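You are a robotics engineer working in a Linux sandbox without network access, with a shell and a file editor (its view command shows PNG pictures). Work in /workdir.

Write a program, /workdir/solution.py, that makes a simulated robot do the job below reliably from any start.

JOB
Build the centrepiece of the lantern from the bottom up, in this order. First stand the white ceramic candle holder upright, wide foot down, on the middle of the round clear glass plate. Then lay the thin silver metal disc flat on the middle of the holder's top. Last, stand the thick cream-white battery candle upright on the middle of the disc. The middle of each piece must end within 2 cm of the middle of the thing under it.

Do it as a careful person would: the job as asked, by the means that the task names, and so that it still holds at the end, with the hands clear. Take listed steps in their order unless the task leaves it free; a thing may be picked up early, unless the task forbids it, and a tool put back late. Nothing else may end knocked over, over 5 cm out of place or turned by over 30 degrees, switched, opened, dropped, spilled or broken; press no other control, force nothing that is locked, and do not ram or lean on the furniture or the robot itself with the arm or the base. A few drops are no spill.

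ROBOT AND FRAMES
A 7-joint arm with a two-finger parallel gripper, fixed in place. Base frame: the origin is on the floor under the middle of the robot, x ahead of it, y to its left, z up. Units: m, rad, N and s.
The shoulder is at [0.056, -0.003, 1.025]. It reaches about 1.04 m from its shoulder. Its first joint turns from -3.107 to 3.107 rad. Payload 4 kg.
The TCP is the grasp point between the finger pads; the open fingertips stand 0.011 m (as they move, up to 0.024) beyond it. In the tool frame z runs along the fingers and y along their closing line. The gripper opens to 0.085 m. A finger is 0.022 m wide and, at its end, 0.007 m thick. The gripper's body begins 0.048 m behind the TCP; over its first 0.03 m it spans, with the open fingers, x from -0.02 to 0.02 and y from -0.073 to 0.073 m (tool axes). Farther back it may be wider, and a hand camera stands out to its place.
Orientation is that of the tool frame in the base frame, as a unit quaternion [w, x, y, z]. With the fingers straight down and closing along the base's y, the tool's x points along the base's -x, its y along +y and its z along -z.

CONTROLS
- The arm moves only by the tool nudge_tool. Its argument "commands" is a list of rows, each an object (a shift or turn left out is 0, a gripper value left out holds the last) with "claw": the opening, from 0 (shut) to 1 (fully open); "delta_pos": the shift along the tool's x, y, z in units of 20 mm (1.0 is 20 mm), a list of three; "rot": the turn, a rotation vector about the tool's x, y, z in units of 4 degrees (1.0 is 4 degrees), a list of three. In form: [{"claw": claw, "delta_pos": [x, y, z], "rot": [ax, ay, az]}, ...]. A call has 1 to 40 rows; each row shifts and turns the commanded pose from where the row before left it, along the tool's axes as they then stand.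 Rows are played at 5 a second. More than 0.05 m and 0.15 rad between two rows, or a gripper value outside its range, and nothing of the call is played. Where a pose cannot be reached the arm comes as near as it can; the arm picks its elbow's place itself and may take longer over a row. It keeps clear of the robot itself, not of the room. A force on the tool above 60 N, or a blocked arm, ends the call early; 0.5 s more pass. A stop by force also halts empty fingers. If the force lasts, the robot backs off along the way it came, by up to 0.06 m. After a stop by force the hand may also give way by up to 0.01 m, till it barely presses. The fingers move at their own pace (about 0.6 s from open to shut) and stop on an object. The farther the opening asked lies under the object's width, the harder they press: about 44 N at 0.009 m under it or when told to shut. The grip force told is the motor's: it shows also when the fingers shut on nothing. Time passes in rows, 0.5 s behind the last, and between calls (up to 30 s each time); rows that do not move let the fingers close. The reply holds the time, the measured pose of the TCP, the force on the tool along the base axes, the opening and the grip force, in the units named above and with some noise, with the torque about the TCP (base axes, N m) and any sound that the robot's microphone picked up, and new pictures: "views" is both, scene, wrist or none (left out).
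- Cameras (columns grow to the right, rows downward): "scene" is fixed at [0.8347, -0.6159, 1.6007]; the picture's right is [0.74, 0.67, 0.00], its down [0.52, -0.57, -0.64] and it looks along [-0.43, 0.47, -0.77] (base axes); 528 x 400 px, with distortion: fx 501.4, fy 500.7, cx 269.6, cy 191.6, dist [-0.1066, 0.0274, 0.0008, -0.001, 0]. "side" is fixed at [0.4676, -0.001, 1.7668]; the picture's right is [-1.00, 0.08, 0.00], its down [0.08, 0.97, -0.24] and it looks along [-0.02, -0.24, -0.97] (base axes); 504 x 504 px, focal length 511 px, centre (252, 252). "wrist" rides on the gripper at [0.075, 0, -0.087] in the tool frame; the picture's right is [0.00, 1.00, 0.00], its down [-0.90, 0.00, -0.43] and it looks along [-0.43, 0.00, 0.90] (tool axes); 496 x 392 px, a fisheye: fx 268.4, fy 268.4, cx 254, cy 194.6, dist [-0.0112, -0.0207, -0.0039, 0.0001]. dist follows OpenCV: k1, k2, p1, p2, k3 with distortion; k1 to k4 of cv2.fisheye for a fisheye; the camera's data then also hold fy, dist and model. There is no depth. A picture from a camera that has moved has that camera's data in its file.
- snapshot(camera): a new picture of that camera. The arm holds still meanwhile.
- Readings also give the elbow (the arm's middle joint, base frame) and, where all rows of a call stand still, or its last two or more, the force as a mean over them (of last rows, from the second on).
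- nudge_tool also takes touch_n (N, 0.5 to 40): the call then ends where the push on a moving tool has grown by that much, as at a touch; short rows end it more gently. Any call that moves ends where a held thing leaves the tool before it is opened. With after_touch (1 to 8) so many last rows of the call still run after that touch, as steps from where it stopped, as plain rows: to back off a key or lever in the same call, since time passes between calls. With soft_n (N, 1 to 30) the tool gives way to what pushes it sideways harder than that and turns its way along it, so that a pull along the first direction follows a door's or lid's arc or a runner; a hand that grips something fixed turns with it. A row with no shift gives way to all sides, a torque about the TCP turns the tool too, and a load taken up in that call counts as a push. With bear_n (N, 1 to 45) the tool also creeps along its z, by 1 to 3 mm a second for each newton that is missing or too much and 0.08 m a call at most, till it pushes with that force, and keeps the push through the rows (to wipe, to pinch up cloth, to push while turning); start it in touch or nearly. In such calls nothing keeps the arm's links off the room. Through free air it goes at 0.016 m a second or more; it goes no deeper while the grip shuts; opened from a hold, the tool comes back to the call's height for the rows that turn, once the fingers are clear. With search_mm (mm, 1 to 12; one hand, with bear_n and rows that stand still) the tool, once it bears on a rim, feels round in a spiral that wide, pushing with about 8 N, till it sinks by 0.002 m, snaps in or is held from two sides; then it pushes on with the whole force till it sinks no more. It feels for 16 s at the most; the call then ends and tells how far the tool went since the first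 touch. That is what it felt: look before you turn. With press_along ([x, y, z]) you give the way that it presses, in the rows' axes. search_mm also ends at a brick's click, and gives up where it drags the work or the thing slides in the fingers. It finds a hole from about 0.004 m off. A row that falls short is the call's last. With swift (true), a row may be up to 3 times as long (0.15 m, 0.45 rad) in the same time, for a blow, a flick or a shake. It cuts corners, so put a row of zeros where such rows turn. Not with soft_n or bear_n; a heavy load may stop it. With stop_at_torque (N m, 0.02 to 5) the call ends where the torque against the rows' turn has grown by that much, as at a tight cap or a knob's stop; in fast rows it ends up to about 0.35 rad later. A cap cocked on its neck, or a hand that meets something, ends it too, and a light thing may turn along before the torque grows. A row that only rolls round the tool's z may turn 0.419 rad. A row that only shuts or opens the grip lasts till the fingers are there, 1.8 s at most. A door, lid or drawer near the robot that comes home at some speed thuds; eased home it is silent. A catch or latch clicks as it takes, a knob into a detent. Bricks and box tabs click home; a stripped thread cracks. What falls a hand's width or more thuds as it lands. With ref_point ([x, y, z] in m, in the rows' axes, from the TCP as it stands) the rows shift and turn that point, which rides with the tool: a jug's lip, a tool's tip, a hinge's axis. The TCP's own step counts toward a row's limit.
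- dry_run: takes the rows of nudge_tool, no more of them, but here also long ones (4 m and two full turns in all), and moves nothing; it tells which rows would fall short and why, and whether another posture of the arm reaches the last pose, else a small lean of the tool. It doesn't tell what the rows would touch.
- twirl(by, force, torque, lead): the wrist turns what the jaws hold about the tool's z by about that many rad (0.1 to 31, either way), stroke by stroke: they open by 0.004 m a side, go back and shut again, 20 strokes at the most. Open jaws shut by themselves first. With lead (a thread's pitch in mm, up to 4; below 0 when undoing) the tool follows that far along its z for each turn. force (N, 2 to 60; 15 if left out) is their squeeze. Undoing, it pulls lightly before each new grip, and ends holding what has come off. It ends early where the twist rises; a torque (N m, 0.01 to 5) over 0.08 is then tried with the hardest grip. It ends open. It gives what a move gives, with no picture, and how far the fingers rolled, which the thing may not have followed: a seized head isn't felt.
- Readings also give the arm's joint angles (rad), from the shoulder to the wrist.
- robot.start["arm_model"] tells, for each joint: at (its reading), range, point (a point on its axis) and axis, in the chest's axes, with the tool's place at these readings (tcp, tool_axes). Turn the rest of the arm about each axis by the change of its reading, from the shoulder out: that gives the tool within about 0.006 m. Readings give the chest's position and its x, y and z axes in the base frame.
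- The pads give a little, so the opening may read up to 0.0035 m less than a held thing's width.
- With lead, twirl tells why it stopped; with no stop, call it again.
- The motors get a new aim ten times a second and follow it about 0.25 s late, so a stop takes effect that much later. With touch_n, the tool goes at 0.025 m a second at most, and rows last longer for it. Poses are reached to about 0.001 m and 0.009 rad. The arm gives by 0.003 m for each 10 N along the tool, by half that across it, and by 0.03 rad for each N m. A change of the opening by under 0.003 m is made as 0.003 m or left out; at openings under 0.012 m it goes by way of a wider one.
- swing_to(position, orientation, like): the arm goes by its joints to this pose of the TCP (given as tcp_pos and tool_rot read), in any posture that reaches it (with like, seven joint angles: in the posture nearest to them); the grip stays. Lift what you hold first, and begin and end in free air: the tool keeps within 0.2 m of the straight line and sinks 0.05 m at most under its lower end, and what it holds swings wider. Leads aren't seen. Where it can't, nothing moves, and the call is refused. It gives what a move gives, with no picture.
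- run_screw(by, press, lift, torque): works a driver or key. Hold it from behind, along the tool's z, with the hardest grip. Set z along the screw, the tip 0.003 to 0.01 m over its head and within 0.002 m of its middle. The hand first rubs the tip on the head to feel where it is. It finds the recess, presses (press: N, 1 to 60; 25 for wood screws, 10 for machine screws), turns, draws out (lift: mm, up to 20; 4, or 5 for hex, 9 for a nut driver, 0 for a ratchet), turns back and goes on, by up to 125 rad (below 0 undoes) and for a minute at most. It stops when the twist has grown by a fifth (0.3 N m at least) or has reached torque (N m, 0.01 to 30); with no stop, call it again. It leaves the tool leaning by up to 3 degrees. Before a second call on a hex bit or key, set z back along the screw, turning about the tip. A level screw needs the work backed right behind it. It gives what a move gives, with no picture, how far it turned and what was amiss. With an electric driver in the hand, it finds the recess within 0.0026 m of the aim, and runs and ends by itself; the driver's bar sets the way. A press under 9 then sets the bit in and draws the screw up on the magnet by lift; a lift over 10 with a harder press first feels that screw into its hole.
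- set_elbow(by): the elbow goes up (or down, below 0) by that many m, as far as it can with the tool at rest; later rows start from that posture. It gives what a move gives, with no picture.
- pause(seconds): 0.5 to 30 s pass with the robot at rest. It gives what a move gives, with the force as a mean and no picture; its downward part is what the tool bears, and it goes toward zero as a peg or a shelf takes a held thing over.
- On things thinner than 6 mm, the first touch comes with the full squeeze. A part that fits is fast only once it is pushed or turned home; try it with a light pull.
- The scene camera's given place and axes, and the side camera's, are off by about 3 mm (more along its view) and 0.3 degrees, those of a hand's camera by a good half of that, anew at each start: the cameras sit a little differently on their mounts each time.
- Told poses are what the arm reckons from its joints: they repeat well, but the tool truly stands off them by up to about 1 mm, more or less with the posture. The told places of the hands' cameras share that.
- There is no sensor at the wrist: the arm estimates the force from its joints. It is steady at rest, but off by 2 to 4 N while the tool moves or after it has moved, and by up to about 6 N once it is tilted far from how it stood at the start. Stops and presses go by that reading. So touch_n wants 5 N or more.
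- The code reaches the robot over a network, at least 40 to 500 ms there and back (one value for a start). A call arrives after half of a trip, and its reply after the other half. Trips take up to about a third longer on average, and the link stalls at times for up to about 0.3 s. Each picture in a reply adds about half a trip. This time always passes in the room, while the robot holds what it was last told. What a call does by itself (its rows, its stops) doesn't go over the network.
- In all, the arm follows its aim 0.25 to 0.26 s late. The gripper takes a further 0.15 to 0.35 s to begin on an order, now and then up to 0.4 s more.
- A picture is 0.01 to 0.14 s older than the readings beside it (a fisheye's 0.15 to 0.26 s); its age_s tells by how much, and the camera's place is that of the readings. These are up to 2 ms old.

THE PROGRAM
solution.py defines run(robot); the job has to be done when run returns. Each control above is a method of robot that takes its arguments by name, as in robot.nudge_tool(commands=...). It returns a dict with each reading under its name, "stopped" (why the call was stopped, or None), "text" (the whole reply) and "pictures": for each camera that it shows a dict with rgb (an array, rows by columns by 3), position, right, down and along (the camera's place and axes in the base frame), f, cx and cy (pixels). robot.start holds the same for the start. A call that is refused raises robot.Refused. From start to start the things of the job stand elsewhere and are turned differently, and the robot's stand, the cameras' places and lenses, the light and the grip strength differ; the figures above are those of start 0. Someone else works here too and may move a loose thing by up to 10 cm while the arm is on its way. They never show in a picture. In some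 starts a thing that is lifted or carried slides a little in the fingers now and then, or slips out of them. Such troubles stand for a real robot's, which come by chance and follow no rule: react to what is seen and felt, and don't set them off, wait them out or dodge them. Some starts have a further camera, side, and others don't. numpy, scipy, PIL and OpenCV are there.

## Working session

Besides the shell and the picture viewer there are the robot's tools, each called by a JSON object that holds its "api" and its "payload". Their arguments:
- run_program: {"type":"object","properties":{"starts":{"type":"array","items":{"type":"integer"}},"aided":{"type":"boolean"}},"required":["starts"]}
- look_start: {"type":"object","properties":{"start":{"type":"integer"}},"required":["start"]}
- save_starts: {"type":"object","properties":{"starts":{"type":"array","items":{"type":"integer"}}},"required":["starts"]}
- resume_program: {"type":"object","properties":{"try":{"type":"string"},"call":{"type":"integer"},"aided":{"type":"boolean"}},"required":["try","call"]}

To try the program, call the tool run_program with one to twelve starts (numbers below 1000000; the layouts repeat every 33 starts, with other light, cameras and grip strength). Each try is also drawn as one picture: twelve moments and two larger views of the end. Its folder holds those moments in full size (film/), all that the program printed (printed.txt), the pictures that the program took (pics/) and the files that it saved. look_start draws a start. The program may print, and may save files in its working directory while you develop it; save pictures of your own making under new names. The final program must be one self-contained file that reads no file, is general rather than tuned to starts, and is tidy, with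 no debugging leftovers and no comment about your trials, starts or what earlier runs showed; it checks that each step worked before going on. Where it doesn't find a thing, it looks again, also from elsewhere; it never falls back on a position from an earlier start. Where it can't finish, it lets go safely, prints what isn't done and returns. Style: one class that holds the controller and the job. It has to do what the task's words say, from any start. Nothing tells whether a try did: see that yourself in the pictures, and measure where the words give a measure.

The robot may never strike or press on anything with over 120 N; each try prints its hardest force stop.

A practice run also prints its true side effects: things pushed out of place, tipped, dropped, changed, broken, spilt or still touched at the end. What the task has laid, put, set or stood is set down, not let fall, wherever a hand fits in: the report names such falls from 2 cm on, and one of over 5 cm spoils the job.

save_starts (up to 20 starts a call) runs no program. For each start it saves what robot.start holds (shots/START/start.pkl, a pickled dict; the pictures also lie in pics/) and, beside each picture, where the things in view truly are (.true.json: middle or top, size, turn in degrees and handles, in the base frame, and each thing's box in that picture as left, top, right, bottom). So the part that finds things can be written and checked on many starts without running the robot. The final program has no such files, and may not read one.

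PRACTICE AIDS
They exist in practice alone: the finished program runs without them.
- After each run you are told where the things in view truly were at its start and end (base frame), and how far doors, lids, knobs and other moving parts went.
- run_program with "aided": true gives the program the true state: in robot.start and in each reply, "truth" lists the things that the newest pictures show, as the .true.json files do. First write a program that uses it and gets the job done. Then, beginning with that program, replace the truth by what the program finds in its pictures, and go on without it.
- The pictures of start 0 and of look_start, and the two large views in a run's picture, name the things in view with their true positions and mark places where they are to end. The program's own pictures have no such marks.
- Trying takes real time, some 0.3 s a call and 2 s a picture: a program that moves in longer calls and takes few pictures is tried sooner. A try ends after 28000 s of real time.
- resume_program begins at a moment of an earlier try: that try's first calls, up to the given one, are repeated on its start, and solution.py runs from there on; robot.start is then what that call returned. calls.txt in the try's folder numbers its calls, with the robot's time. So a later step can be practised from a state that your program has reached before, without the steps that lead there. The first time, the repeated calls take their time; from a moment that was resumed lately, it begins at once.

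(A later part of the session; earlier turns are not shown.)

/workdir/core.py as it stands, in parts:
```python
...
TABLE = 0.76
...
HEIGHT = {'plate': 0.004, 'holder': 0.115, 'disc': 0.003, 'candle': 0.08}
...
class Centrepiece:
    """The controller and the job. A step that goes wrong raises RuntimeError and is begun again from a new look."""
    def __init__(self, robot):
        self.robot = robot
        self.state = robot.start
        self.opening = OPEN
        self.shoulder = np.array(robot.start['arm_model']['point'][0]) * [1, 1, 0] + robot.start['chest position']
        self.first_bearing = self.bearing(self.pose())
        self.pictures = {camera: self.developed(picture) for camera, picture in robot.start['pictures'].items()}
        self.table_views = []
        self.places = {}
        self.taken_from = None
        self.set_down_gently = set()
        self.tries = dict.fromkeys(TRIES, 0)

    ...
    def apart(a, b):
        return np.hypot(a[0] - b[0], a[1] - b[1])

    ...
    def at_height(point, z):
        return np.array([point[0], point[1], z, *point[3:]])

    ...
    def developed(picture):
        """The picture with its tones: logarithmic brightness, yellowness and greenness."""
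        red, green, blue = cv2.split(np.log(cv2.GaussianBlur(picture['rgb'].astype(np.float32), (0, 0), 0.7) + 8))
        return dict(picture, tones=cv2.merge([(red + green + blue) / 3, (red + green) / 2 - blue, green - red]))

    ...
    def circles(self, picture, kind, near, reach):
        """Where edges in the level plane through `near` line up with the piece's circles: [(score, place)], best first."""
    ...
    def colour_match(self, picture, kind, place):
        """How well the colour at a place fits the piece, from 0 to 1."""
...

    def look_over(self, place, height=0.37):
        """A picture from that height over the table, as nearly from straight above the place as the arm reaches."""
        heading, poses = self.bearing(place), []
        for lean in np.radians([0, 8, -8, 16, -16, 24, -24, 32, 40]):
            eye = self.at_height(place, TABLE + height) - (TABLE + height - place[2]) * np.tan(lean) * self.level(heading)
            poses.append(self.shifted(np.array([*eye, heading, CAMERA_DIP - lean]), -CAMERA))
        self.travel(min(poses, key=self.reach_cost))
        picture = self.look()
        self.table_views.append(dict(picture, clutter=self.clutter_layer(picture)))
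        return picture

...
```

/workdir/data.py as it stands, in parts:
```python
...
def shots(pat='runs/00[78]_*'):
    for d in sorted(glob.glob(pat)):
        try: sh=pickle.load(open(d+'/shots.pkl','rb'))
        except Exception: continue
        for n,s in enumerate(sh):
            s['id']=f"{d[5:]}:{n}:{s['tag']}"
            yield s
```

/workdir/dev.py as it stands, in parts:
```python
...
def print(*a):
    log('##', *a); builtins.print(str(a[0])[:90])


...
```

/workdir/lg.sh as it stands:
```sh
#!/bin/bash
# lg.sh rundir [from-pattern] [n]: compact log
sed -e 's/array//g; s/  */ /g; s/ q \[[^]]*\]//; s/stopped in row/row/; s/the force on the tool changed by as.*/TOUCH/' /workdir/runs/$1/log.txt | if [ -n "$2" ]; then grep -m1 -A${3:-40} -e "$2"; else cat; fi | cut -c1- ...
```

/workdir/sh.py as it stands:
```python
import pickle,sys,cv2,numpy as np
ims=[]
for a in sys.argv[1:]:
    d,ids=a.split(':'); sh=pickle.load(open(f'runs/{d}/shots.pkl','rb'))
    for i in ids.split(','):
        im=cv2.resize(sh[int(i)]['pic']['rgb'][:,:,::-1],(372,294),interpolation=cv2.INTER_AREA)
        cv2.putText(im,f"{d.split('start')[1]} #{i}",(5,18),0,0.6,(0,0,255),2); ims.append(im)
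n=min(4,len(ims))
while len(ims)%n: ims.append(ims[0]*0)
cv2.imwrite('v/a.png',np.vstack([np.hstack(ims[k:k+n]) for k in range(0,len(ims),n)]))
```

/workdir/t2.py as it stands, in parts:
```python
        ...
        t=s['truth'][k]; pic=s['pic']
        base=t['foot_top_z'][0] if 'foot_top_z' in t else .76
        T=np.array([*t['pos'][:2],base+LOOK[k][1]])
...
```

```bash
cd /workdir
cat > t6.py <<'E'
import sys,types,pickle,glob
from core import *
np.set_printoptions(precision=2,suppress=True,linewidth=200)
j=Centrepiece(types.SimpleNamespace(start=pickle.load(open('shots/0/start.pkl','rb'))))
rows=[]
for d in sorted(sum([glob.glob(p) for p in sys.argv[1:]],[])):
    try: sh=pickle.load(open(d+'/shots.pkl','rb'))
    except Exception: continue
    last={}
    for n,s in enumerate(sh):
        if not s['tag'].endswith('look_over') or 'plate' not in s['truth']: continue
        key=tuple(np.round(s['pose'][:3]/.03).astype(int))+tuple(round(t['pos'][2],1) for t in s['truth'].values())
        if key in last: continue
        last[key]=1
        pic=j.developed(s['pic']); clip=(s['pic']['rgb'].max(2)>=252).mean()
        T={k:np.array([*t['pos'][:2],(t['foot_top_z'][0] if k!='plate' else .76)+HEIGHT[k]]) for k,t in s['truth'].items()}
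        def aim(z): return pic['position']+(z-pic['position'][2])/pic['along'][2]*pic['along']
        jobs=[(k,aim(TABLE+HEIGHT[k]),.2,'table') for k in HEIGHT]
        if j.apart(aim(.76),T['plate'])<.04:
            jobs+=[(k,j.at_height(T['plate'],z),.09,'stack') for k,z in (('holder',.879),('disc',.882),('candle',.962))]
        for k,near,reach,where in jobs:
            there=k in T and abs(T[k][2]-near[2])<.008 and s['truth'][k].get('tilt',0)%180<8
            got=False
            for r,p in j.circles(pic,k,near,reach)[:8]:
                c=j.colour_match(pic,k,p); true=there and j.apart(p,T[k])<.012
                if there and not true and j.apart(p,T[k])<.025: continue
                rows.append((k,where,bool(true),r,c,j.apart(p,near),clip,f'{d[5:]}:{n}')); got|=true
            if there and not got and j.apart(T[k],near)<.05: rows.append((k,where,True,0,0,0,clip,f'{d[5:]}:{n}'))
pickle.dump(rows,open('v/rows.pkl','wb'))
for k in HEIGHT:
    for where in ('table','stack'):
        tr=sorted([r for r in rows if r[:3]==(k,where,True) and r[5]<.05],key=lambda r:r[3]*r[4])
        fa=sorted([r for r in rows if r[:3]==(k,where,False)],key=lambda r:-r[3]*r[4])
        fr=sorted(fa,key=lambda r:-r[3])
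        f=lambda L:' '.join('%.2fx%.2f(%s c%.2f)'%(r[3],r[4],r[7].replace('_start','_'),r[6]) for r in L[:4])
        print(k,where,len(tr),'\n  worst true',f(tr),'\n  low ring  ',f(sorted(tr,key=lambda r:r[3])),'\n  best false',f(fa),'\n  false ring',f(fr))
E
python t6.py 'runs/01[2-5]_*'
```

```text
plate table 34 
  worst true 0.49x0.97(013_12:11 c0.00) 0.48x1.00(013_15:0 c0.03) 0.50x0.99(013_13:0 c0.00) 0.52x0.99(014_0:0 c0.00) 
  low ring   0.48x1.00(013_15:0 c0.03) 0.49x0.97(013_12:11 c0.00) 0.50x0.99(013_13:0 c0.00) 0.52x0.99(014_0:0 c0.00) 
  best false 0.39x0.94(015_1:1 c0.00) 0.38x0.92(015_1:4 c0.03) 0.38x0.91(012_1:2 c0.01) 0.35x0.95(012_1:31 c0.07) 
  false ring 0.52x0.19(012_1:35 c0.06) 0.49x0.04(013_14:46 c0.01) 0.47x0.04(013_11:28 c0.00) 0.46x0.29(013_14:40 c0.08)
plate stack 0 
  worst true  
  low ring    
  best false  
  false ring 
holder table 41 
  worst true 0.00x0.00(013_13:18 c0.00) 0.00x0.00(013_15:22 c0.02) 0.00x0.00(013_16:18 c0.00) 0.00x0.00(013_18:24 c0.03) 
  low ring   0.00x0.00(013_13:18 c0.00) 0.00x0.00(013_15:22 c0.02) 0.00x0.00(013_16:18 c0.00) 0.00x0.00(013_18:24 c0.03) 
  best false 0.51x0.98(013_11:1 c0.00) 0.46x1.00(013_10:16 c0.33) 0.43x1.00(015_1:4 c0.03) 0.43x0.99(013_10:18 c0.23) 
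  false ring 0.78x0.26(012_1:49 c0.00) 0.63x0.24(012_1:46 c0.12) 0.60x0.01(013_12:29 c0.03) 0.60x0.00(015_1:1 c0.00)
holder stack 16 
  worst true 0.00x0.00(013_13:18 c0.00) 0.00x0.00(013_16:18 c0.00) 0.00x0.00(013_18:24 c0.03) 0.55x0.00(013_15:22 c0.02) 
  low ring   0.00x0.00(013_13:18 c0.00) 0.00x0.00(013_16:18 c0.00) 0.00x0.00(013_18:24 c0.03) 0.53x0.00(013_11:28 c0.00) 
  best false 0.23x0.04(013_11:28 c0.00) 0.23x0.03(013_16:18 c0.00) 0.18x0.04(012_5:0 c0.00) 0.16x0.05(013_18:0 c0.04) 
  false ring 0.29x0.02(013_18:24 c0.03) 0.28x0.02(013_18:18 c0.00) 0.27x0.02(013_14:46 c0.01) 0.27x0.01(012_1:19 c0.01)
disc table 17 
  worst true 0.82x0.06(013_10:15 c0.31) 0.82x0.11(013_10:19 c0.31) 0.89x0.93(013_14:20 c0.21) 0.88x0.95(012_5:12 c0.01) 
  low ring   0.82x0.11(013_10:19 c0.31) 0.82x0.06(013_10:15 c0.31) 0.87x1.00(012_8:16 c0.00) 0.88x0.95(012_5:12 c0.01) 
  best false 0.68x0.65(013_11:22 c0.00) 0.68x0.65(012_1:19 c0.01) 0.44x0.95(013_12:21 c0.00) 0.63x0.67(013_16:12 c0.06) 
  false ring 0.94x0.00(013_18:19 c0.01) 0.93x0.00(013_14:41 c0.06) 0.93x0.00(013_16:13 c0.00) 0.93x0.00(013_18:1 c0.04)
disc stack 16 
  worst true 0.00x0.00(013_13:18 c0.00) 0.00x0.00(013_15:22 c0.02) 0.00x0.00(013_16:18 c0.00) 0.00x0.00(013_18:24 c0.03) 
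  low ring   0.00x0.00(013_13:18 c0.00) 0.00x0.00(013_15:22 c0.02) 0.00x0.00(013_16:18 c0.00) 0.00x0.00(013_18:24 c0.03) 
  best false 0.16x0.10(013_18:18 c0.00) 0.39x0.01(013_14:46 c0.01) 0.39x0.01(013_11:28 c0.00) 0.39x0.01(013_18:24 c0.03) 
  false ring 0.39x0.01(013_14:46 c0.01) 0.39x0.01(013_18:24 c0.03) 0.39x0.01(013_11:28 c0.00) 0.36x0.00(012_5:16 c0.00)
candle table 31 
  worst true 0.75x0.12(013_10:13 c0.32) 0.77x0.65(013_10:1 c0.44) 0.83x0.81(015_1:2 c0.02) 0.84x0.83(012_1:1 c0.01) 
  low ring   0.75x0.12(013_10:13 c0.32) 0.75x0.99(013_13:13 c0.00) 0.75x1.00(012_8:25 c0.07) 0.76x0.97(013_13:1 c0.00) 
  best false 0.42x1.00(012_1:38 c0.00) 0.40x1.00(013_11:28 c0.00) 0.41x0.98(013_16:18 c0.00) 0.39x1.00(012_1:28 c0.02) 
  false ring 0.87x0.02(012_1:49 c0.00) 0.84x0.00(013_10:16 c0.33) 0.79x0.00(013_10:14 c0.15) 0.75x0.00(013_10:18 c0.23)
candle stack 7 
  worst true 0.72x0.99(013_15:22 c0.02) 0.73x0.99(013_13:18 c0.00) 0.74x0.99(013_14:46 c0.01) 0.75x0.98(013_16:18 c0.00) 
  low ring   0.72x0.99(013_15:22 c0.02) 0.73x0.99(013_13:18 c0.00) 0.74x0.99(013_14:46 c0.01) 0.74x1.00(012_8:29 c0.00) 
  best false 0.26x0.75(012_5:16 c0.00) 0.21x0.92(013_16:18 c0.00) 0.30x0.59(013_18:18 c0.00) 0.27x0.65(013_15:16 c0.08) 
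  false ring 0.64x0.00(013_16:12 c0.06) 0.60x0.00(013_15:16 c0.08) 0.60x0.00(013_18:18 c0.00) 0.59x0.00(012_5:16 c0.00)
```

```bash
cd /workdir; ls; cat core.py
```

```text
__pycache__
aided1.py
core.py
crop.py
data.py
dev.py
e1.py
e2.py
e3.py
geo.py
h_grip.py
h_grip2.py
lg.sh
lib0.py
lst.py
m1.py
mk.sh
mont.py
pics
runs
sh.py
shots
solution.py
st1.py
start0
sv.py
sv2.py
t1.py
t2.py
t3.py
t4.py
t5.py
t6.py
v
vis.py
"""Builds the lantern's centrepiece: holder on the glass plate, disc on the holder, candle on the disc.

A pose is [x, y, z, heading, dip]: the fingers point along the heading, dipped below the level, with the hand camera
on top. A place is the middle of a piece's top.
"""
import cv2
import numpy as np
from scipy.spatial.transform import Rotation

TABLE = 0.76
TRAVEL = TABLE + 0.25
UP = np.array([0.0, 0.0, 1.0])
RISE = np.array([0.0, 0.0, 1.0, 0.0, 0.0])
DOWN = np.pi / 2
ANGLES = np.linspace(0, 2 * np.pi, 360, endpoint=False)
CIRCLE = np.column_stack([np.cos(ANGLES), np.sin(ANGLES), np.zeros(360)])

UPPER_ARM, FOREARM, HAND = 0.421, 0.314, 0.3095
OPEN = 0.0853
NARROW, NARROW_TIPS = 0.02, 0.023  # opening for pushing, and how far the tips then stand beyond the TCP
CAMERA, CAMERA_DIP = np.array([0.075, 0.0, -0.087]), np.radians(65)  # at this dip the camera looks straight down
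# Fingers, hand, camera and wrist as balls [x, y, z, radius] in the tool frame.
HAND_BALLS = np.array(
    [[0, side * y, z, radius] for side in (-1, 1) for y, z, radius in
     ((0.047, 0.005, 0.013), (0.052, -0.02, 0.016), (0.056, -0.045, 0.02), (0.053, -0.07, 0.022), (0.02, -0.068, 0.022))]
    + [[0, 0, -0.11, 0.042], [0.075, 0, -0.10, 0.03], [0.06, 0, -0.18, 0.045]]
    + [[0, 0, -z, 0.05] for z in (0.16, 0.21, 0.26, 0.31)])

# A piece is known by the circles on its top and by its tint (yellow, green) against the table around it.
RINGS = {'plate': (0.1,), 'holder': (0.0445, 0.031), 'disc': (0.0415,), 'candle': (0.036, 0.031)}
HEIGHT = {'plate': 0.004, 'holder': 0.115, 'disc': 0.003, 'candle': 0.08}
TINT = {'plate': (-0.018, 0.02), 'holder': (-0.093, 0.043), 'disc': (-0.128, 0.076), 'candle': (0.045, -0.005)}
TINT_SPREAD = {'plate': 0.025, 'holder': 0.04, 'disc': 0.04, 'candle': 0.045}
FLAME = 0.023

# Grips: the TCP's height over the piece's foot, the dip, the place in the tool frame from which the hand comes in,
# the opening asked for, how far the piece may be off for the open fingers to pass it, and its width between them.
GRIP_HEIGHT = {'holder': 0.084, 'disc': 0.011, 'candle': 0.055}
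GRIP_DIP = {'holder': np.radians(8), 'disc': DOWN, 'candle': np.radians(55)}
ENTRY = {'holder': (0, 0, -0.09), 'disc': (-0.028, 0, -0.01), 'candle': (0, 0, -0.06)}
SQUEEZE = {'holder': 0.0, 'disc': 0.078, 'candle': 0.062}
SLACK = {'holder': 0.012, 'disc': 0.004, 'candle': 0.004}
WIDTH = {'holder': 0.042, 'disc': 0.083, 'candle': 0.072}

UNDER = {'holder': 'plate', 'disc': 'holder', 'candle': 'disc'}
TOLERANCE = 0.011
TRIES = {'holder': 6, 'disc': 16, 'candle': 6}


class Centrepiece:
    """The controller and the job. A step that goes wrong raises RuntimeError and is begun again from a new look."""

    def __init__(self, robot):
        self.robot = robot
        self.state = robot.start
        self.opening = OPEN
        self.shoulder = np.array(robot.start['arm_model']['point'][0]) * [1, 1, 0] + robot.start['chest position']
        self.first_bearing = self.bearing(self.pose())
        self.pictures = {camera: self.developed(picture) for camera, picture in robot.start['pictures'].items()}
        self.table_views = []
        self.places = {}
        self.taken_from = None
        self.set_down_gently = set()
        self.tries = dict.fromkeys(TRIES, 0)

    # ---------------------------------------------------------------- geometry

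    @staticmethod
    def level(angle):
        return np.array([np.cos(angle), np.sin(angle), 0.0])

    @staticmethod
    def apart(a, b):
        return np.hypot(a[0] - b[0], a[1] - b[1])

    @staticmethod
    def at_height(point, z):
        return np.array([point[0], point[1], z, *point[3:]])

    def bearing(self, point):
        return np.arctan2(point[1] - self.shoulder[1], point[0] - self.shoulder[0])

    def axes(self, pose):
        """The tool's x, y and z axes as columns."""
        ch, sh, cd, sd = np.cos(pose[3]), np.sin(pose[3]), np.cos(pose[4]), np.sin(pose[4])
        return np.array([[ch * sd, sh, ch * cd], [sh * sd, -ch, sh * cd], [cd, 0.0, -sd]])

    def shifted(self, pose, shift):
        """The pose shifted along the tool's own axes."""
        return pose + [*(self.axes(pose) @ shift), 0, 0]

    def pose(self):
        axes = Rotation.from_quat(np.roll(self.state['tool_rot'], -1)).as_matrix()
        joints = self.state['joint angles']
        heading = np.arctan2(axes[0, 1], -axes[1, 1])
        heading += 2 * np.pi * np.round((joints[0] + joints[6] - heading) / (2 * np.pi))
        dip = np.arctan2(-axes[2, 2], axes[:, 2] @ self.level(heading))
        return np.array([*self.state['tcp_pos'], heading, dip])

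    def wrist(self, pose):
        """The middle of the wrist, from the shoulder."""
        return pose[:3] - HAND * self.axes(pose)[:, 2] - self.shoulder

    def posture(self, pose, bent_down):
        """Joint angles for a pose with the elbow up, and the wrist bent down or up."""
        wrist = self.wrist(pose)
        span = min(np.linalg.norm(wrist), UPPER_ARM + FOREARM - 0.001)
        turn = np.arctan2(wrist[1], wrist[0])
        lean = (np.arctan2(np.hypot(wrist[0], wrist[1]), wrist[2])
                - np.arccos((UPPER_ARM ** 2 + span ** 2 - FOREARM ** 2) / (2 * UPPER_ARM * span)))
        elbow = np.arccos((span ** 2 - UPPER_ARM ** 2 - FOREARM ** 2) / (2 * UPPER_ARM * FOREARM))
        forearm = self.axes([0, 0, 0, turn, lean + elbow - DOWN])
        twist, bend, roll = Rotation.from_matrix(forearm.T @ self.axes(pose)).as_euler('ZYZ')
        if bent_down:
            twist, bend, roll = twist - np.copysign(np.pi, twist), -bend, roll - np.copysign(np.pi, roll)
        return [float(angle) for angle in (turn, lean, 0, elbow, -twist, -bend, -roll)]

    # ---------------------------------------------------------------- moving

    def rows(self, way, steps):
        """Rows that lead through the poses of a way, each leg in steps of the given length."""
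        here, rows = self.pose(), []
        axes = Rotation.from_quat(np.roll(self.state['tool_rot'], -1)).as_matrix()
        for goal, step in zip(way, np.broadcast_to(steps, len(way))):
            count = int(max(np.linalg.norm((goal - here)[:3]) / step, np.linalg.norm((goal - here)[3:]) / 0.11)) + 1
            for pose in np.linspace(here, goal, count + 1)[1:]:
                turn = Rotation.from_matrix(axes.T @ self.axes(pose)).as_rotvec()
                rows.append({'claw': self.opening / OPEN, 'delta_pos': (axes.T @ (pose - here)[:3] / 0.02).tolist(),
                             'rot': (turn / np.radians(4)).tolist()})
                here, axes = pose, self.axes(pose)
        return rows

    def play(self, rows, **options):
        """Plays the rows, and returns why they were stopped, or None."""
        for first in range(0, len(rows), 40):
            self.state = self.robot.nudge_tool(commands=rows[first:first + 40], **options)
            if self.state['stopped']:
                return self.state['stopped']
        return None

    def move(self, *way, steps=0.035, **options):
        stopped = self.play(self.rows(way, steps), **options)
        if stopped or np.linalg.norm((self.pose() - way[-1])[:3]) > 0.015:
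            raise RuntimeError(stopped or 'the arm fell short')

    def creep(self, pose):
        """A slow move that ends at any touch."""
        self.move(pose, steps=0.005, touch_n=15)

    def swing(self, pose, bent_down):
        """Goes to a pose in free air and turns the wrist over on the way."""
        orientation = np.roll(Rotation.from_matrix(self.axes(pose)).as_quat(), 1).tolist()
        for spare in (0.6, 0.75, None):
            try:
                self.state = self.robot.swing_to(position=pose[:3].tolist(), orientation=orientation,
                                                 like=self.posture(pose, bent_down))
                break
            except self.robot.Refused:
                if spare is None:
                    raise RuntimeError('the wrist cannot be turned over')
                bearing = self.bearing(self.pose())
                self.move(self.at_height([*(self.shoulder + spare * self.level(bearing)), bearing, self.pose()[4]],
                                         TRAVEL + 0.1))
        if self.state['stopped']:
            raise RuntimeError(self.state['stopped'])

    def travel(self, pose, bent_down=True):
        """Goes to a pose high over the table, from another such pose."""
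        if (self.state['joint angles'][5] > 0) == bent_down:
            self.move(pose)
        else:
            self.swing(pose, bent_down)

    def grip(self, opening):
        self.opening = opening
        self.play([{'claw': opening / OPEN}])

    def holding(self):
        return self.state['width'] > self.opening + 0.0025

    def touch_down(self, goal, early):
        """Lowers the tool until it bears on something, at the goal's height or at most `early` above it."""
        for again in (False, True, True, True):
            before = self.pose()[2]
            way = [self.at_height(goal, min(before, goal[2] + 0.004)), goal - 0.008 * RISE]
            stopped = self.play(self.rows(way, (0.004, 0.0012)), touch_n=6)
            if not stopped or 'as much as was asked' not in stopped:
                raise RuntimeError(stopped or 'nothing was felt under the hand')
            above = self.pose()[2] - goal[2]
            if above < 0.003 or (again and before - self.pose()[2] < 0.004):
                break
        if above > early:
            raise RuntimeError('something is in the way under the hand')

    def take(self, kind):
        self.grip(SQUEEZE[kind])
        if not self.holding() or abs(self.state['width'] - WIDTH[kind]) > 0.005:
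            raise RuntimeError(f'the fingers missed the {kind}')
        self.taken_from = self.pose()
        self.set_down_gently.discard(kind)

    def put(self, kind, goal, early):
        """Sets the held piece down from over its goal; the fingers stay shut."""
        if self.holding():
            self.touch_down(goal, early)
        if not self.holding():
            raise RuntimeError(f'the {kind} slipped out')
        self.taken_from = None
        self.set_down_gently.add(kind)

    def let_go(self):
        """Brings back what the hand still carries, opens it, backs out and rises clear of the table."""
        origin, self.taken_from = self.taken_from, None
        if origin is not None and self.holding():
            try:
                high = max(self.pose()[2], origin[2] + 0.14)
                self.move(self.at_height(self.pose(), high), self.at_height(origin, high), origin + 0.04 * RISE)
                self.touch_down(origin, 0.04)
            except RuntimeError as trouble:
                print(f'While bringing it back: {trouble}')
        if self.opening != NARROW:
            self.grip(OPEN)
        pose = self.pose()
        if pose[2] < TRAVEL - 0.01:
            back = self.shifted(pose, (0, 0, -0.09 if pose[4] < 1.2 else -0.025))
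            self.play(self.rows([back, self.at_height(back, max(back[2], TRAVEL))], (0.012, 0.035)))
        if self.opening != OPEN:
            self.grip(OPEN)

    # ---------------------------------------------------------------- pictures

    @staticmethod
    def developed(picture):
        """The picture with its tones: logarithmic brightness, yellowness and greenness."""
        red, green, blue = cv2.split(np.log(cv2.GaussianBlur(picture['rgb'].astype(np.float32), (0, 0), 0.7) + 8))
        return dict(picture, tones=cv2.merge([(red + green + blue) / 3, (red + green) / 2 - blue, green - red]))

    def look(self, camera='wrist'):
        self.pictures[camera] = self.developed(self.robot.snapshot(camera=camera)['pictures'][camera])
        return self.pictures[camera]

    @staticmethod
    def sample(picture, points, layer='tones'):
        """A layer of the picture at a two-dimensional array of points in space; NaN where they are out of view."""
        rays = points - picture['position']
        x, y, z = (rays @ picture[axis] for axis in ('right', 'down', 'along'))
        in_view = z > 0.5 * np.hypot(x, y)
        x, y = (np.where(in_view, side, 0) / np.where(in_view, z, 1) for side in (x, y))
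        r2, k = x * x + y * y + 1e-12, picture.get('dist')
        if picture.get('model') == 'fisheye':
            angle = np.arctan(np.sqrt(r2))
            gain = angle * np.polyval([*k[::-1], 1], angle ** 2) / np.sqrt(r2)
            x, y = x * gain, y * gain
        elif k is not None:
            in_view &= r2 < 1
            gain = np.polyval([k[4], k[1], k[0], 1], r2)
            x, y = (x * gain + 2 * k[2] * x * y + k[3] * (r2 + 2 * x * x),
                    y * gain + 2 * k[3] * x * y + k[2] * (r2 + 2 * y * y))
        column = np.where(in_view, picture['f'] * x + picture['cx'], -9).astype(np.float32)
        row = (picture.get('fy', picture['f']) * y + picture['cy']).astype(np.float32)
        return cv2.remap(picture[layer], column, row, cv2.INTER_LINEAR, borderValue=(np.nan,) * 3)

    def circles(self, picture, kind, near, reach):
        """Where edges in the level plane through `near` line up with the piece's circles: [(score, place)], best first."""
        cell = max(0.0008, 1.1 * np.linalg.norm(near - picture['position']) / picture['f'])
        size = int(RINGS[kind][0] / cell) + 2
        count = int(reach / cell) + size + 2
        line = np.arange(-count, count + 1) * cell
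        offsets = np.dstack([*np.meshgrid(line, line), np.zeros((len(line), len(line)))])
        plane = cv2.GaussianBlur(self.sample(picture, near + offsets) * np.float32([1, 1.5, 1.5]), (0, 0), 0.8)
        dy, dx = np.gradient(plane, axis=(0, 1))
        strength = (dx * dx + dy * dy).sum(2)
        if np.isnan(strength).all():
            return []
        strength += 3 * np.nanpercentile(strength, 35) + 1e-7
        score = 0
        for edges, wave in ((dx * dx - dy * dy, np.cos), (2 * dx * dy, np.sin)):
            kernel = np.zeros((2 * size + 1, 2 * size + 1), np.float32)
            for radius in RINGS[kind]:
                columns, rows = np.round(CIRCLE[:, :2].T * radius / cell).astype(int) + size
                np.add.at(kernel, (rows, columns), wave(2 * ANGLES) / (len(ANGLES) * len(RINGS[kind])))
            score += cv2.filter2D(np.nan_to_num(edges.sum(2) / strength), -1, kernel, borderType=cv2.BORDER_CONSTANT)
        score[np.linalg.norm(offsets, axis=2) > reach] = 0
        window = np.ones((2 * int(0.012 / cell) + 1,) * 2, np.uint8)
        peaks = (score == cv2.dilate(score, window)) & (score > 0.1)
        return sorted(zip(score[peaks], near + offsets[peaks]), key=lambda peak: -peak[0])[:25]

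    def colour_match(self, picture, kind, place):
        """How well the colour at a place fits the piece, from 0 to 1."""
< truncated lines 327-421 >
...een is None:
                    break
                if self.apart(seen, place) < 0.025:
                    self.places[kind] = seen
                    return seen
                place = seen
        raise LookupError(f'the {kind} is nowhere to be seen')

    # ---------------------------------------------------------------- planning

    def obstacles(self, own):
        """The tall pieces other than `own`, as (place, radius, height of the top)."""
        return [(self.places[kind], RINGS[kind][0], self.places[kind][2] + extra)
                for kind, extra in (('holder', 0.004), ('candle', FLAME)) if kind != own and kind in self.places]

    def reach_cost(self, pose):
        wrist = self.wrist(pose)
        span = np.linalg.norm(wrist)
        beyond = span > 0.72 or span < 0.27 or np.hypot(wrist[0], wrist[1]) < 0.24
        return 10 * max(0, 0.36 - span, span - 0.66) + 100 * beyond

    def way_cost(self, way, own, carried=False):
        """Grows as the way strains the arm or brings the hand, or the piece it carries, near a tall piece."""
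        gap, strain = 1.0, 0.0
        for a, b in zip(way, way[1:]):
            for pose in np.linspace(a, b, int(np.linalg.norm((b - a) * [1, 1, 1, 0.2, 0.2]) / 0.03) + 2):
                strain = max(strain, self.reach_cost(pose))
                balls = pose[:3] + HAND_BALLS[:, :3] @ self.axes(pose).T
                for place, radius, top in self.obstacles(own):
                    beside = np.linalg.norm((balls - place)[:, :2], axis=1) - radius
                    over = balls[:, 2] - top
                    gap = min(gap, np.min(np.where(over > 0, np.hypot(np.maximum(beside, 0), over), beside) - HAND_BALLS[:, 3]))
                    if carried and pose[2] - GRIP_HEIGHT[own] < top + 0.005:
                        gap = min(gap, self.apart(pose, place) - radius - RINGS[own][0])
        return strain + 40 * max(0, 0.04 - gap) + 100 * (gap < 0.008)

    def approach(self, kind, grip):
        entry = self.shifted(grip, ENTRY[kind])
        return [self.at_height(entry, max(entry[2] + 0.05, TRAVEL)), entry, grip]

    def grips(self, kind, place, most):
        """[(cost, pose)] for holding a piece whose top is at the place, turned by up to `most` degrees; best first."""
        liked = (0, 0.5, -0.5)[(self.tries[kind] - 1) % 3]
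        foot, options = place[2] - HEIGHT[kind], []
        for turn in np.radians(np.arange(-most, most + 1, 10)):
            grip = np.array([*place[:2], foot + GRIP_HEIGHT[kind], self.bearing(place) + turn, GRIP_DIP[kind]])
            cost = self.way_cost(self.approach(kind, grip), kind) + 0.3 * abs(turn - liked)
            if kind != 'holder' and foot < TABLE + 0.02:
                ahead, left = self.level(grip[3]), self.level(grip[3] + DOWN)
                prints = [place + x * ahead + side * y * left for x in np.linspace(-0.045, 0.015, 7)
                          for y in (0.05, 0.058, 0.066) for side in (-1, 1)]
                cost += (15 if kind == 'disc' else 1) * self.clutter(np.array(prints), kind)
            options.append((cost, grip))
        return sorted(options, key=lambda option: option[0])

    def routes(self, start, end):
        """The straight way between two poses, and ways that bow out to either side."""
        along = end - start
        aside = np.array([-along[1], along[0], 0, 0, 0]) / (self.apart(start, end) + 1e-9)
        return [[start, end]] + [[start, start + share * along + bow * aside, end]
                                 for share in (0.15, 0.6) for bow in (-0.14, -0.07, -0.03, 0.03, 0.07, 0.14)]

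    def length(self, way):
        return sum(np.linalg.norm((b - a)[:3]) for a, b in zip(way, way[1:]))

    def track_cost(self, way):
        """How much clutter the disc passes over along a way."""
        track = np.concatenate([np.linspace(a[:3], b[:3], int(self.apart(a, b) / 0.015) + 2) for a, b in zip(way, way[1:])])
        under = np.concatenate([0.02 * CIRCLE[::60], 0.042 * CIRCLE[::30]])
        return 0.015 * len(track) * self.clutter(track[:, None] + under, 'disc')

    def spot_cost(self, spot):
        """How hard it would be to pick the disc up from this spot."""
        grip = np.array([*spot[:2], TABLE + GRIP_HEIGHT['disc'], self.bearing(spot), DOWN])
        around = np.concatenate([radius * CIRCLE[::15] for radius in (0.015, 0.035, 0.055, 0.07)])
        crowding = sum(max(0, 0.15 - self.apart(spot, self.places[kind])) for kind in ('plate', 'holder', 'candle'))
        return min(3, self.reach_cost(grip)) + 8 * self.clutter(spot[:3] + around, 'disc') + 30 * crowding

    @staticmethod
    def cheapest(options, what):
        cost, *choice = min(options, key=lambda option: option[0])
        if cost >= 100:
            raise RuntimeError(f'there is no clear way to {what}')
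        return choice

    # ---------------------------------------------------------------- the job

    def reach_for(self, kind, grip):
        """Brings the open hand to the entry of a grip, looking on the way; returns the grip as the close look has it."""
        above, entry, _ = self.approach(kind, grip)
        self.travel(above, bent_down=kind != 'holder')
        self.move(entry + 0.045 * RISE, steps=0.025)
        self.places[kind] = self.confirm(kind, 0.012)
        grip = np.array([*self.places[kind][:2], *grip[2:]])
        self.creep(self.shifted(grip, ENTRY[kind]))
        self.confirm(kind, SLACK[kind])
        return grip

    def stand_holder(self):
        """Takes the holder by its stem from the side, and carries it low over the table to the plate."""
        self.find('candle')
        holder = self.find('holder')
        goals = self.grips('holder', self.places['plate'] + HEIGHT['holder'] * UP, 60)[:2]
        options = []
        for grip_cost, grip in self.grips('holder', holder, 110)[:5]:
            for goal_cost, goal in goals:
                low, high = 0.045 * RISE, 0.13 * RISE
                for way in self.routes(grip + low, goal + low) + [[grip + high, goal + high, goal + low]]:
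                    cost = self.way_cost([grip] + way, 'holder', carried=True) + 3 * self.length([grip] + way)
                    options.append((cost + grip_cost + goal_cost + 0.2 * abs(grip[3] - goal[3]), grip, way, goal))
        grip, way, goal = self.cheapest(options, 'carry the holder')
        self.move(self.reach_for('holder', grip), steps=0.012)
        self.confirm('holder', 0.012)
        self.take('holder')
        self.move(*way, steps=[0.012] + [0.022] * (len(way) - 1))
        self.put('holder', goal, early=0.02)
        self.places['holder'] = self.places['plate'] + HEIGHT['holder'] * UP

    def lay_disc(self):
        """Takes the disc by its rim from above, carries it low to beside the plate and lifts it onto the holder."""
        self.find('candle')
        disc, holder = self.find('disc'), self.places['holder']
        cost, grip = self.grips('disc', disc, 150)[0]
        if cost > 3 or self.apart(disc, self.places['plate']) < 0.135:
            self.drag_disc(disc)
            return
        heading = self.bearing(holder) + np.clip(grip[3] - self.bearing(holder), -2.4, 2.4)
        goal = np.array([*(holder + GRIP_HEIGHT['disc'] * UP), heading, DOWN])
        lifted, over = grip + 0.038 * RISE, goal + 0.014 * RISE
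        spots = [np.array([*(holder + radius * ray)[:2], lifted[2], heading, DOWN])
                 for radius in (0.16, 0.2) for ray in CIRCLE[::12]]
        options = []
        for spot in sorted(spots, key=lambda spot: self.spot_cost(spot) + 2 * self.apart(spot, disc))[:6]:
            onward = [self.at_height(spot, over[2]), over]
            for way in self.routes(lifted, spot):
                cost = self.way_cost(way + onward[:1], 'disc', carried=True) + self.spot_cost(spot)
                options.append((cost + 3 * self.length(way + onward) + 15 * self.track_cost(way), way + onward))
        way, = self.cheapest(options, 'carry the disc')

        # The rim is barely narrower than the open hand: land beside it and slide on, so that the fingers centre it.
        grip = self.reach_for('disc', grip)
        self.touch_down(self.at_height(self.shifted(grip, ENTRY['disc']), grip[2]), early=0.0028)
        grip[2] = self.pose()[2]
        self.move(grip + 0.0007 * RISE, grip - 0.002 * RISE, steps=0.005)
        ahead = (self.confirm('disc', 0.009) - self.pose()[:3]) @ self.level(grip[3])
        self.take('disc')
        aside = [*(-ahead * self.level(heading)), 0, 0]
        self.move(*way[:-1], over + aside, steps=[0.013] + [0.04] * (len(way) - 1))
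        self.put('disc', goal + aside, early=0.006)
        del self.places['disc']

    def drag_disc(self, disc):
        """Draws the disc with the fingertips to a spot where it can be gripped."""
        options = []
        for spot in (disc + length * ray for length in (0.04, 0.07, 0.1, 0.14) for ray in CIRCLE[::15]):
            squeeze = max(min(0.095, self.apart(disc, place)) - self.apart(point, place)
                          for place, _, _ in self.obstacles('disc') for point in np.linspace(disc, spot, 8))
            cost = self.spot_cost(spot) + 100 * self.track_cost([disc, spot]) + 300 * max(0, squeeze) + 4 * self.apart(disc, spot)
            options.append((cost, spot))
        spot, = self.cheapest(options, 'drag the disc')
        options = []
        for dip in np.radians([90, 70, 55, 42]):
            for turn in np.radians(np.arange(-120, 121, 20) * np.sin(dip) ** 2):
                way = [self.shifted(np.array([*place, self.bearing(disc) + turn, dip]), (0, 0, -NARROW_TIPS))
                       + 0.011 * np.cos(dip) * RISE for place in (disc, spot)]
                way.insert(0, self.at_height(way[0], TRAVEL))
                options.append((self.way_cost(way, 'disc') + 0.2 * abs(turn) + 0.5 * (DOWN - dip), *way))
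        above, press, end = self.cheapest(options, 'reach the disc')
        self.travel(above)
        self.move(press + 0.06 * RISE)
        self.confirm('disc', 0.012)
        self.grip(NARROW)
        self.move(press + 0.025 * RISE, steps=0.015)
        self.touch_down(press, early=0.025)
        self.move(end, steps=0.008, bear_n=8, press_along=(self.axes(press).T @ -UP).tolist())
        self.move(end + 0.03 * RISE, steps=0.012)
        self.places['disc'] = spot

    def centre_disc(self):
        """Pushes a disc that overhangs the holder's top to its middle, stopping short of the holder's rim."""
        disc, holder = self.places['disc'], self.places['holder']
        out = (disc - holder) * [1, 1, 0] / self.apart(disc, holder)
        turn = (np.arctan2(out[1], out[0]) - self.bearing(holder) + DOWN) % np.pi - DOWN
        start, end = (np.array([*(point + (NARROW_TIPS - 0.005) * UP), self.bearing(holder) + turn, DOWN])
                      for point in (self.at_height(disc + 0.064 * out, holder[2]), holder + 0.0565 * out))
        self.grip(NARROW)
        self.travel(self.at_height(start, TRAVEL))
        self.move(start + 0.02 * RISE, start, end, end + [*(0.01 * out), 0, 0], steps=(0.035, 0.007, 0.003, 0.005))

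    def stand_candle(self, candle):
        """Takes the candle well above its switch, lifts it over the disc and lowers it until it bears."""
        goal_cost, goal = self.grips('candle', self.places['disc'] + HEIGHT['candle'] * UP, 0)[0]
        options = []
        for cost, grip in self.grips('candle', candle, 60):
            way = [self.at_height(grip, goal[2] + 0.04), goal + 0.04 * RISE]
            options.append((cost + goal_cost + self.way_cost(way, 'candle'), grip, way))
        grip, way = self.cheapest(options, 'carry the candle')
        self.creep(self.reach_for('candle', grip))
        self.confirm('candle', 0.007)
        self.take('candle')
        self.move(self.pose() + 0.015 * RISE, *way, steps=(0.008, 0.045, 0.045))

        # The candle may have slid in the fingers: find its rim at each height that it could have.
        picture, tcp = self.look(), self.pose()[:3]
        rims = [found for slide in np.arange(0, 0.04, 0.003) for found in self.circles(
            picture, 'candle', tcp + (HEIGHT['candle'] - GRIP_HEIGHT['candle'] - slide) * UP, 0.015)[:1]]
        score, rim = max(rims, key=lambda found: found[0], default=(0, None))
        if score > 0.3:
            goal[:2] += (tcp - rim)[:2]
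        self.put('candle', goal, early=0.04)

    def inspect(self):
        """Looks at the stack from above; returns the lowest piece that is not in place, and its place if it is on top."""
        self.table_views = []
        plate = self.find('plate', 0.42)
        picture = self.pictures['wrist']
        tops = np.cumsum([HEIGHT[kind] for kind in UNDER])
        seen = {kind: self.locate(picture, kind, plate + top * UP, 0.09) for kind, top in zip(UNDER, tops)}
        if seen['candle'] is not None and 'disc' in self.places:
            seen['disc'] = self.places['disc']  # hidden under the candle
        if seen['disc'] is not None and 'holder' in self.places:
            rim = self.circles(picture, 'holder', self.places['holder'], 0.006)
            if seen['candle'] is not None or (rim and rim[0][0] > 0.25):
                seen['holder'] = self.places['holder']  # its rim would be confused with that of the disc
        self.places.update({kind: place for kind, place in seen.items() if place is not None})
        for kind, under in UNDER.items():
            fell = kind != 'disc' and kind not in self.set_down_gently
            if seen[kind] is None or fell or self.apart(seen[kind], self.places[under]) > TOLERANCE:
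                return kind, seen[kind]
        return None, None

    def build(self):
        """Works on the lowest piece that is not in place until a look shows the whole stack; returns what is left."""
        kind = 'holder'
        for _ in range(sum(TRIES.values())):
            try:
                kind, place = self.inspect()
                if kind is None:
                    return []
                if self.tries[kind] == TRIES[kind]:
                    break
                self.tries[kind] += 1
                if kind == 'holder':
                    self.stand_holder()
                elif kind == 'candle':
                    self.stand_candle(self.find('candle') if place is None else place)
                elif place is None:
                    self.lay_disc()
                else:
                    self.centre_disc()
            except (RuntimeError, self.robot.Refused) as trouble:
                print(f'Trouble with the {kind}: {trouble}')
            except LookupError as trouble:
                print(f'Giving up: {trouble}')
                break
            finally:
                self.let_go()
        return list(UNDER)[list(UNDER).index(kind):]


def run(robot):
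    left = Centrepiece(robot).build()
    for kind in left:
        print(f'Not done: the {kind} is not on the middle of the {UNDER[kind]}.')
    if not left:
        print('The centrepiece is built.')
```

```bash
cd /workdir; cat dev.py; cat mk.sh; cat lg.sh; cat sh.py
```

```text
# ======================= development wrapper (not part of the final program)
import pickle, builtins, time, traceback
LOG = open('log.txt', 'w')
NAMES = {'holder': 'candle holder', 'disc': 'metal disc', 'candle': 'battery candle', 'plate': 'round glass plate'}
np.set_printoptions(precision=4, suppress=True, linewidth=200)
def log(*a):
    builtins.print(*a, file=LOG, flush=True)
def print(*a):
    log('##', *a); builtins.print(str(a[0])[:90])


class Dev(Centrepiece):
    def __init__(self, robot):
        self.truth = {}; self.shots = []
        super().__init__(robot)
        self.note(robot.start)
        if NO_SIDE: self.pictures.pop('side', None)

    def note(self, rep):
        for t in rep.get('truth') or []:
            for k, n in NAMES.items():
                if t['name'] == n and ('centre' in t or k == 'plate'):
                    t = dict(t); t['pos'] = np.array(t.get('centre') or t['top'])
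                    self.truth[k] = t

    def tr(self, k):
        t = self.truth.get(k)
        return (t['pos'], t.get('tilt')) if t else ''

    def err(self, k, p):
        return np.round((p[:2] - self.truth[k]['pos'][:2]) * 1000, 1) if k in self.truth and p is not None else ''

    def look(self, camera='wrist'):
        rep = self.robot.snapshot(camera=camera); self.note(rep)
        tag = '/'.join(f.name for f in traceback.extract_stack()[-4:-1])
        self.shots.append(dict(tag=tag, cam=camera, pic=rep['pictures'][camera], pose=self.pose(), truth=dict(self.truth), places=dict(self.places)))
        log(f' look #{len(self.shots) - 1}', camera, tag)
        self.pictures[camera] = self.developed(rep['pictures'][camera])
        return self.pictures[camera]

    def play(self, rows, **o):
        s = super().play(rows, **o); r = self.state
        log('  play', len(rows), list(o), self.pose(), 'F', r['force'], 'w', r['width'], r['finger_force'], 'q', np.round(r['joint angles'], 1), 't', r['clock'], (s or '')[:70],
            [l[:60] for l in r['text'].split('\n') if 'sound' in l or 'hear' in l] or '')
        return s

    def swing(self, pose, bent_down):
        log('  swing', pose, np.round(self.posture(pose, bent_down), 1)); super().swing(pose, bent_down); log('   ->', self.state['joint angles'])

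    def locate(self, picture, kind, near, reach):
        f = self.candidates(picture, kind, near, reach)
        p = super().locate(picture, kind, near, reach)
        log('   locate', kind, 'z%.3f' % near[2], [round(float(s), 2) for s, _ in f[:2]], p, self.err(kind, p))
        return p

    def confirm(self, kind, reach):
        try:
            return super().confirm(kind, reach)
        finally:
            f = self.circles(self.pictures['wrist'], kind, self.places[kind], reach + 0.004)
            log('   confirm', kind, f and (round(float(f[0][0]), 2), np.round((f[0][1] - self.places[kind])[:2] * 1000, 1), self.err(kind, f[0][1])), self.tr(kind))

    def cheapest(self, options, what):
        best = min(options, key=lambda o: o[0]); log('  plan', what, round(best[0], 2), str([np.round(b, 3) for b in best[1:]]).replace('\n', '').replace('array', '').replace(' ', ''))
        return super().cheapest(options, what)

    def grips(self, kind, place, most):
        g = super().grips(kind, place, most); log('  grips', kind, [(round(float(c), 1), round(float(p[3] - self.bearing(place)), 1)) for c, p in g[:3]]); return g

    def touch_down(self, goal, early):
        try:
            super().touch_down(goal, early)
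        finally:
            log('   touch above %.1f' % ((self.pose()[2] - goal[2]) * 1000), goal)

    def inspect(self):
        r = super().inspect(); log('INSPECT', r, self.tries, [self.tr(k) for k in NAMES]); return r

    def drag_disc(self, disc):
        print('drag'); super().drag_disc(disc)

    def centre_disc(self):
        print('centre'); super().centre_disc()

NO_SIDE = False
JOB = Dev
#HOOK


def run(robot):
    job = JOB(robot)
    try:
        left = job.build()
        print(f'left {left} t {job.state["clock"]:.0f}')
    finally:
        pickle.dump(job.shots, open('shots.pkl', 'wb'))
#!/bin/bash
# mk.sh [hook.py] : development build ; mk.sh final : clean program
cd /workdir
if [ "$1" = final ]; then cp core.py solution.py; else
python - "$1" <<'P'
import sys
d=open('dev.py').read()
if sys.argv[1]: d=d.replace('#HOOK',open(sys.argv[1]).read())
open('solution.py','w').write(open('core.py').read()+d)
P
fi
python -m py_compile solution.py
#!/bin/bash
# lg.sh rundir [from-pattern] [n]: compact log
sed -e 's/array//g; s/  */ /g; s/ q \[[^]]*\]//; s/stopped in row/row/; s/the force on the tool changed by as.*/TOUCH/' /workdir/runs/$1/log.txt | if [ -n "$2" ]; then grep -m1 -A${3:-40} -e "$2"; else cat; fi | cut -c1-210
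import pickle,sys,cv2,numpy as np
ims=[]
for a in sys.argv[1:]:
    d,ids=a.split(':'); sh=pickle.load(open(f'runs/{d}/shots.pkl','rb'))
    for i in ids.split(','):
        im=cv2.resize(sh[int(i)]['pic']['rgb'][:,:,::-1],(372,294),interpolation=cv2.INTER_AREA)
        cv2.putText(im,f"{d.split('start')[1]} #{i}",(5,18),0,0.6,(0,0,255),2); ims.append(im)
n=min(4,len(ims))
while len(ims)%n: ims.append(ims[0]*0)
cv2.imwrite('v/a.png',np.vstack([np.hstack(ims[k:k+n]) for k in range(0,len(ims),n)]))
```

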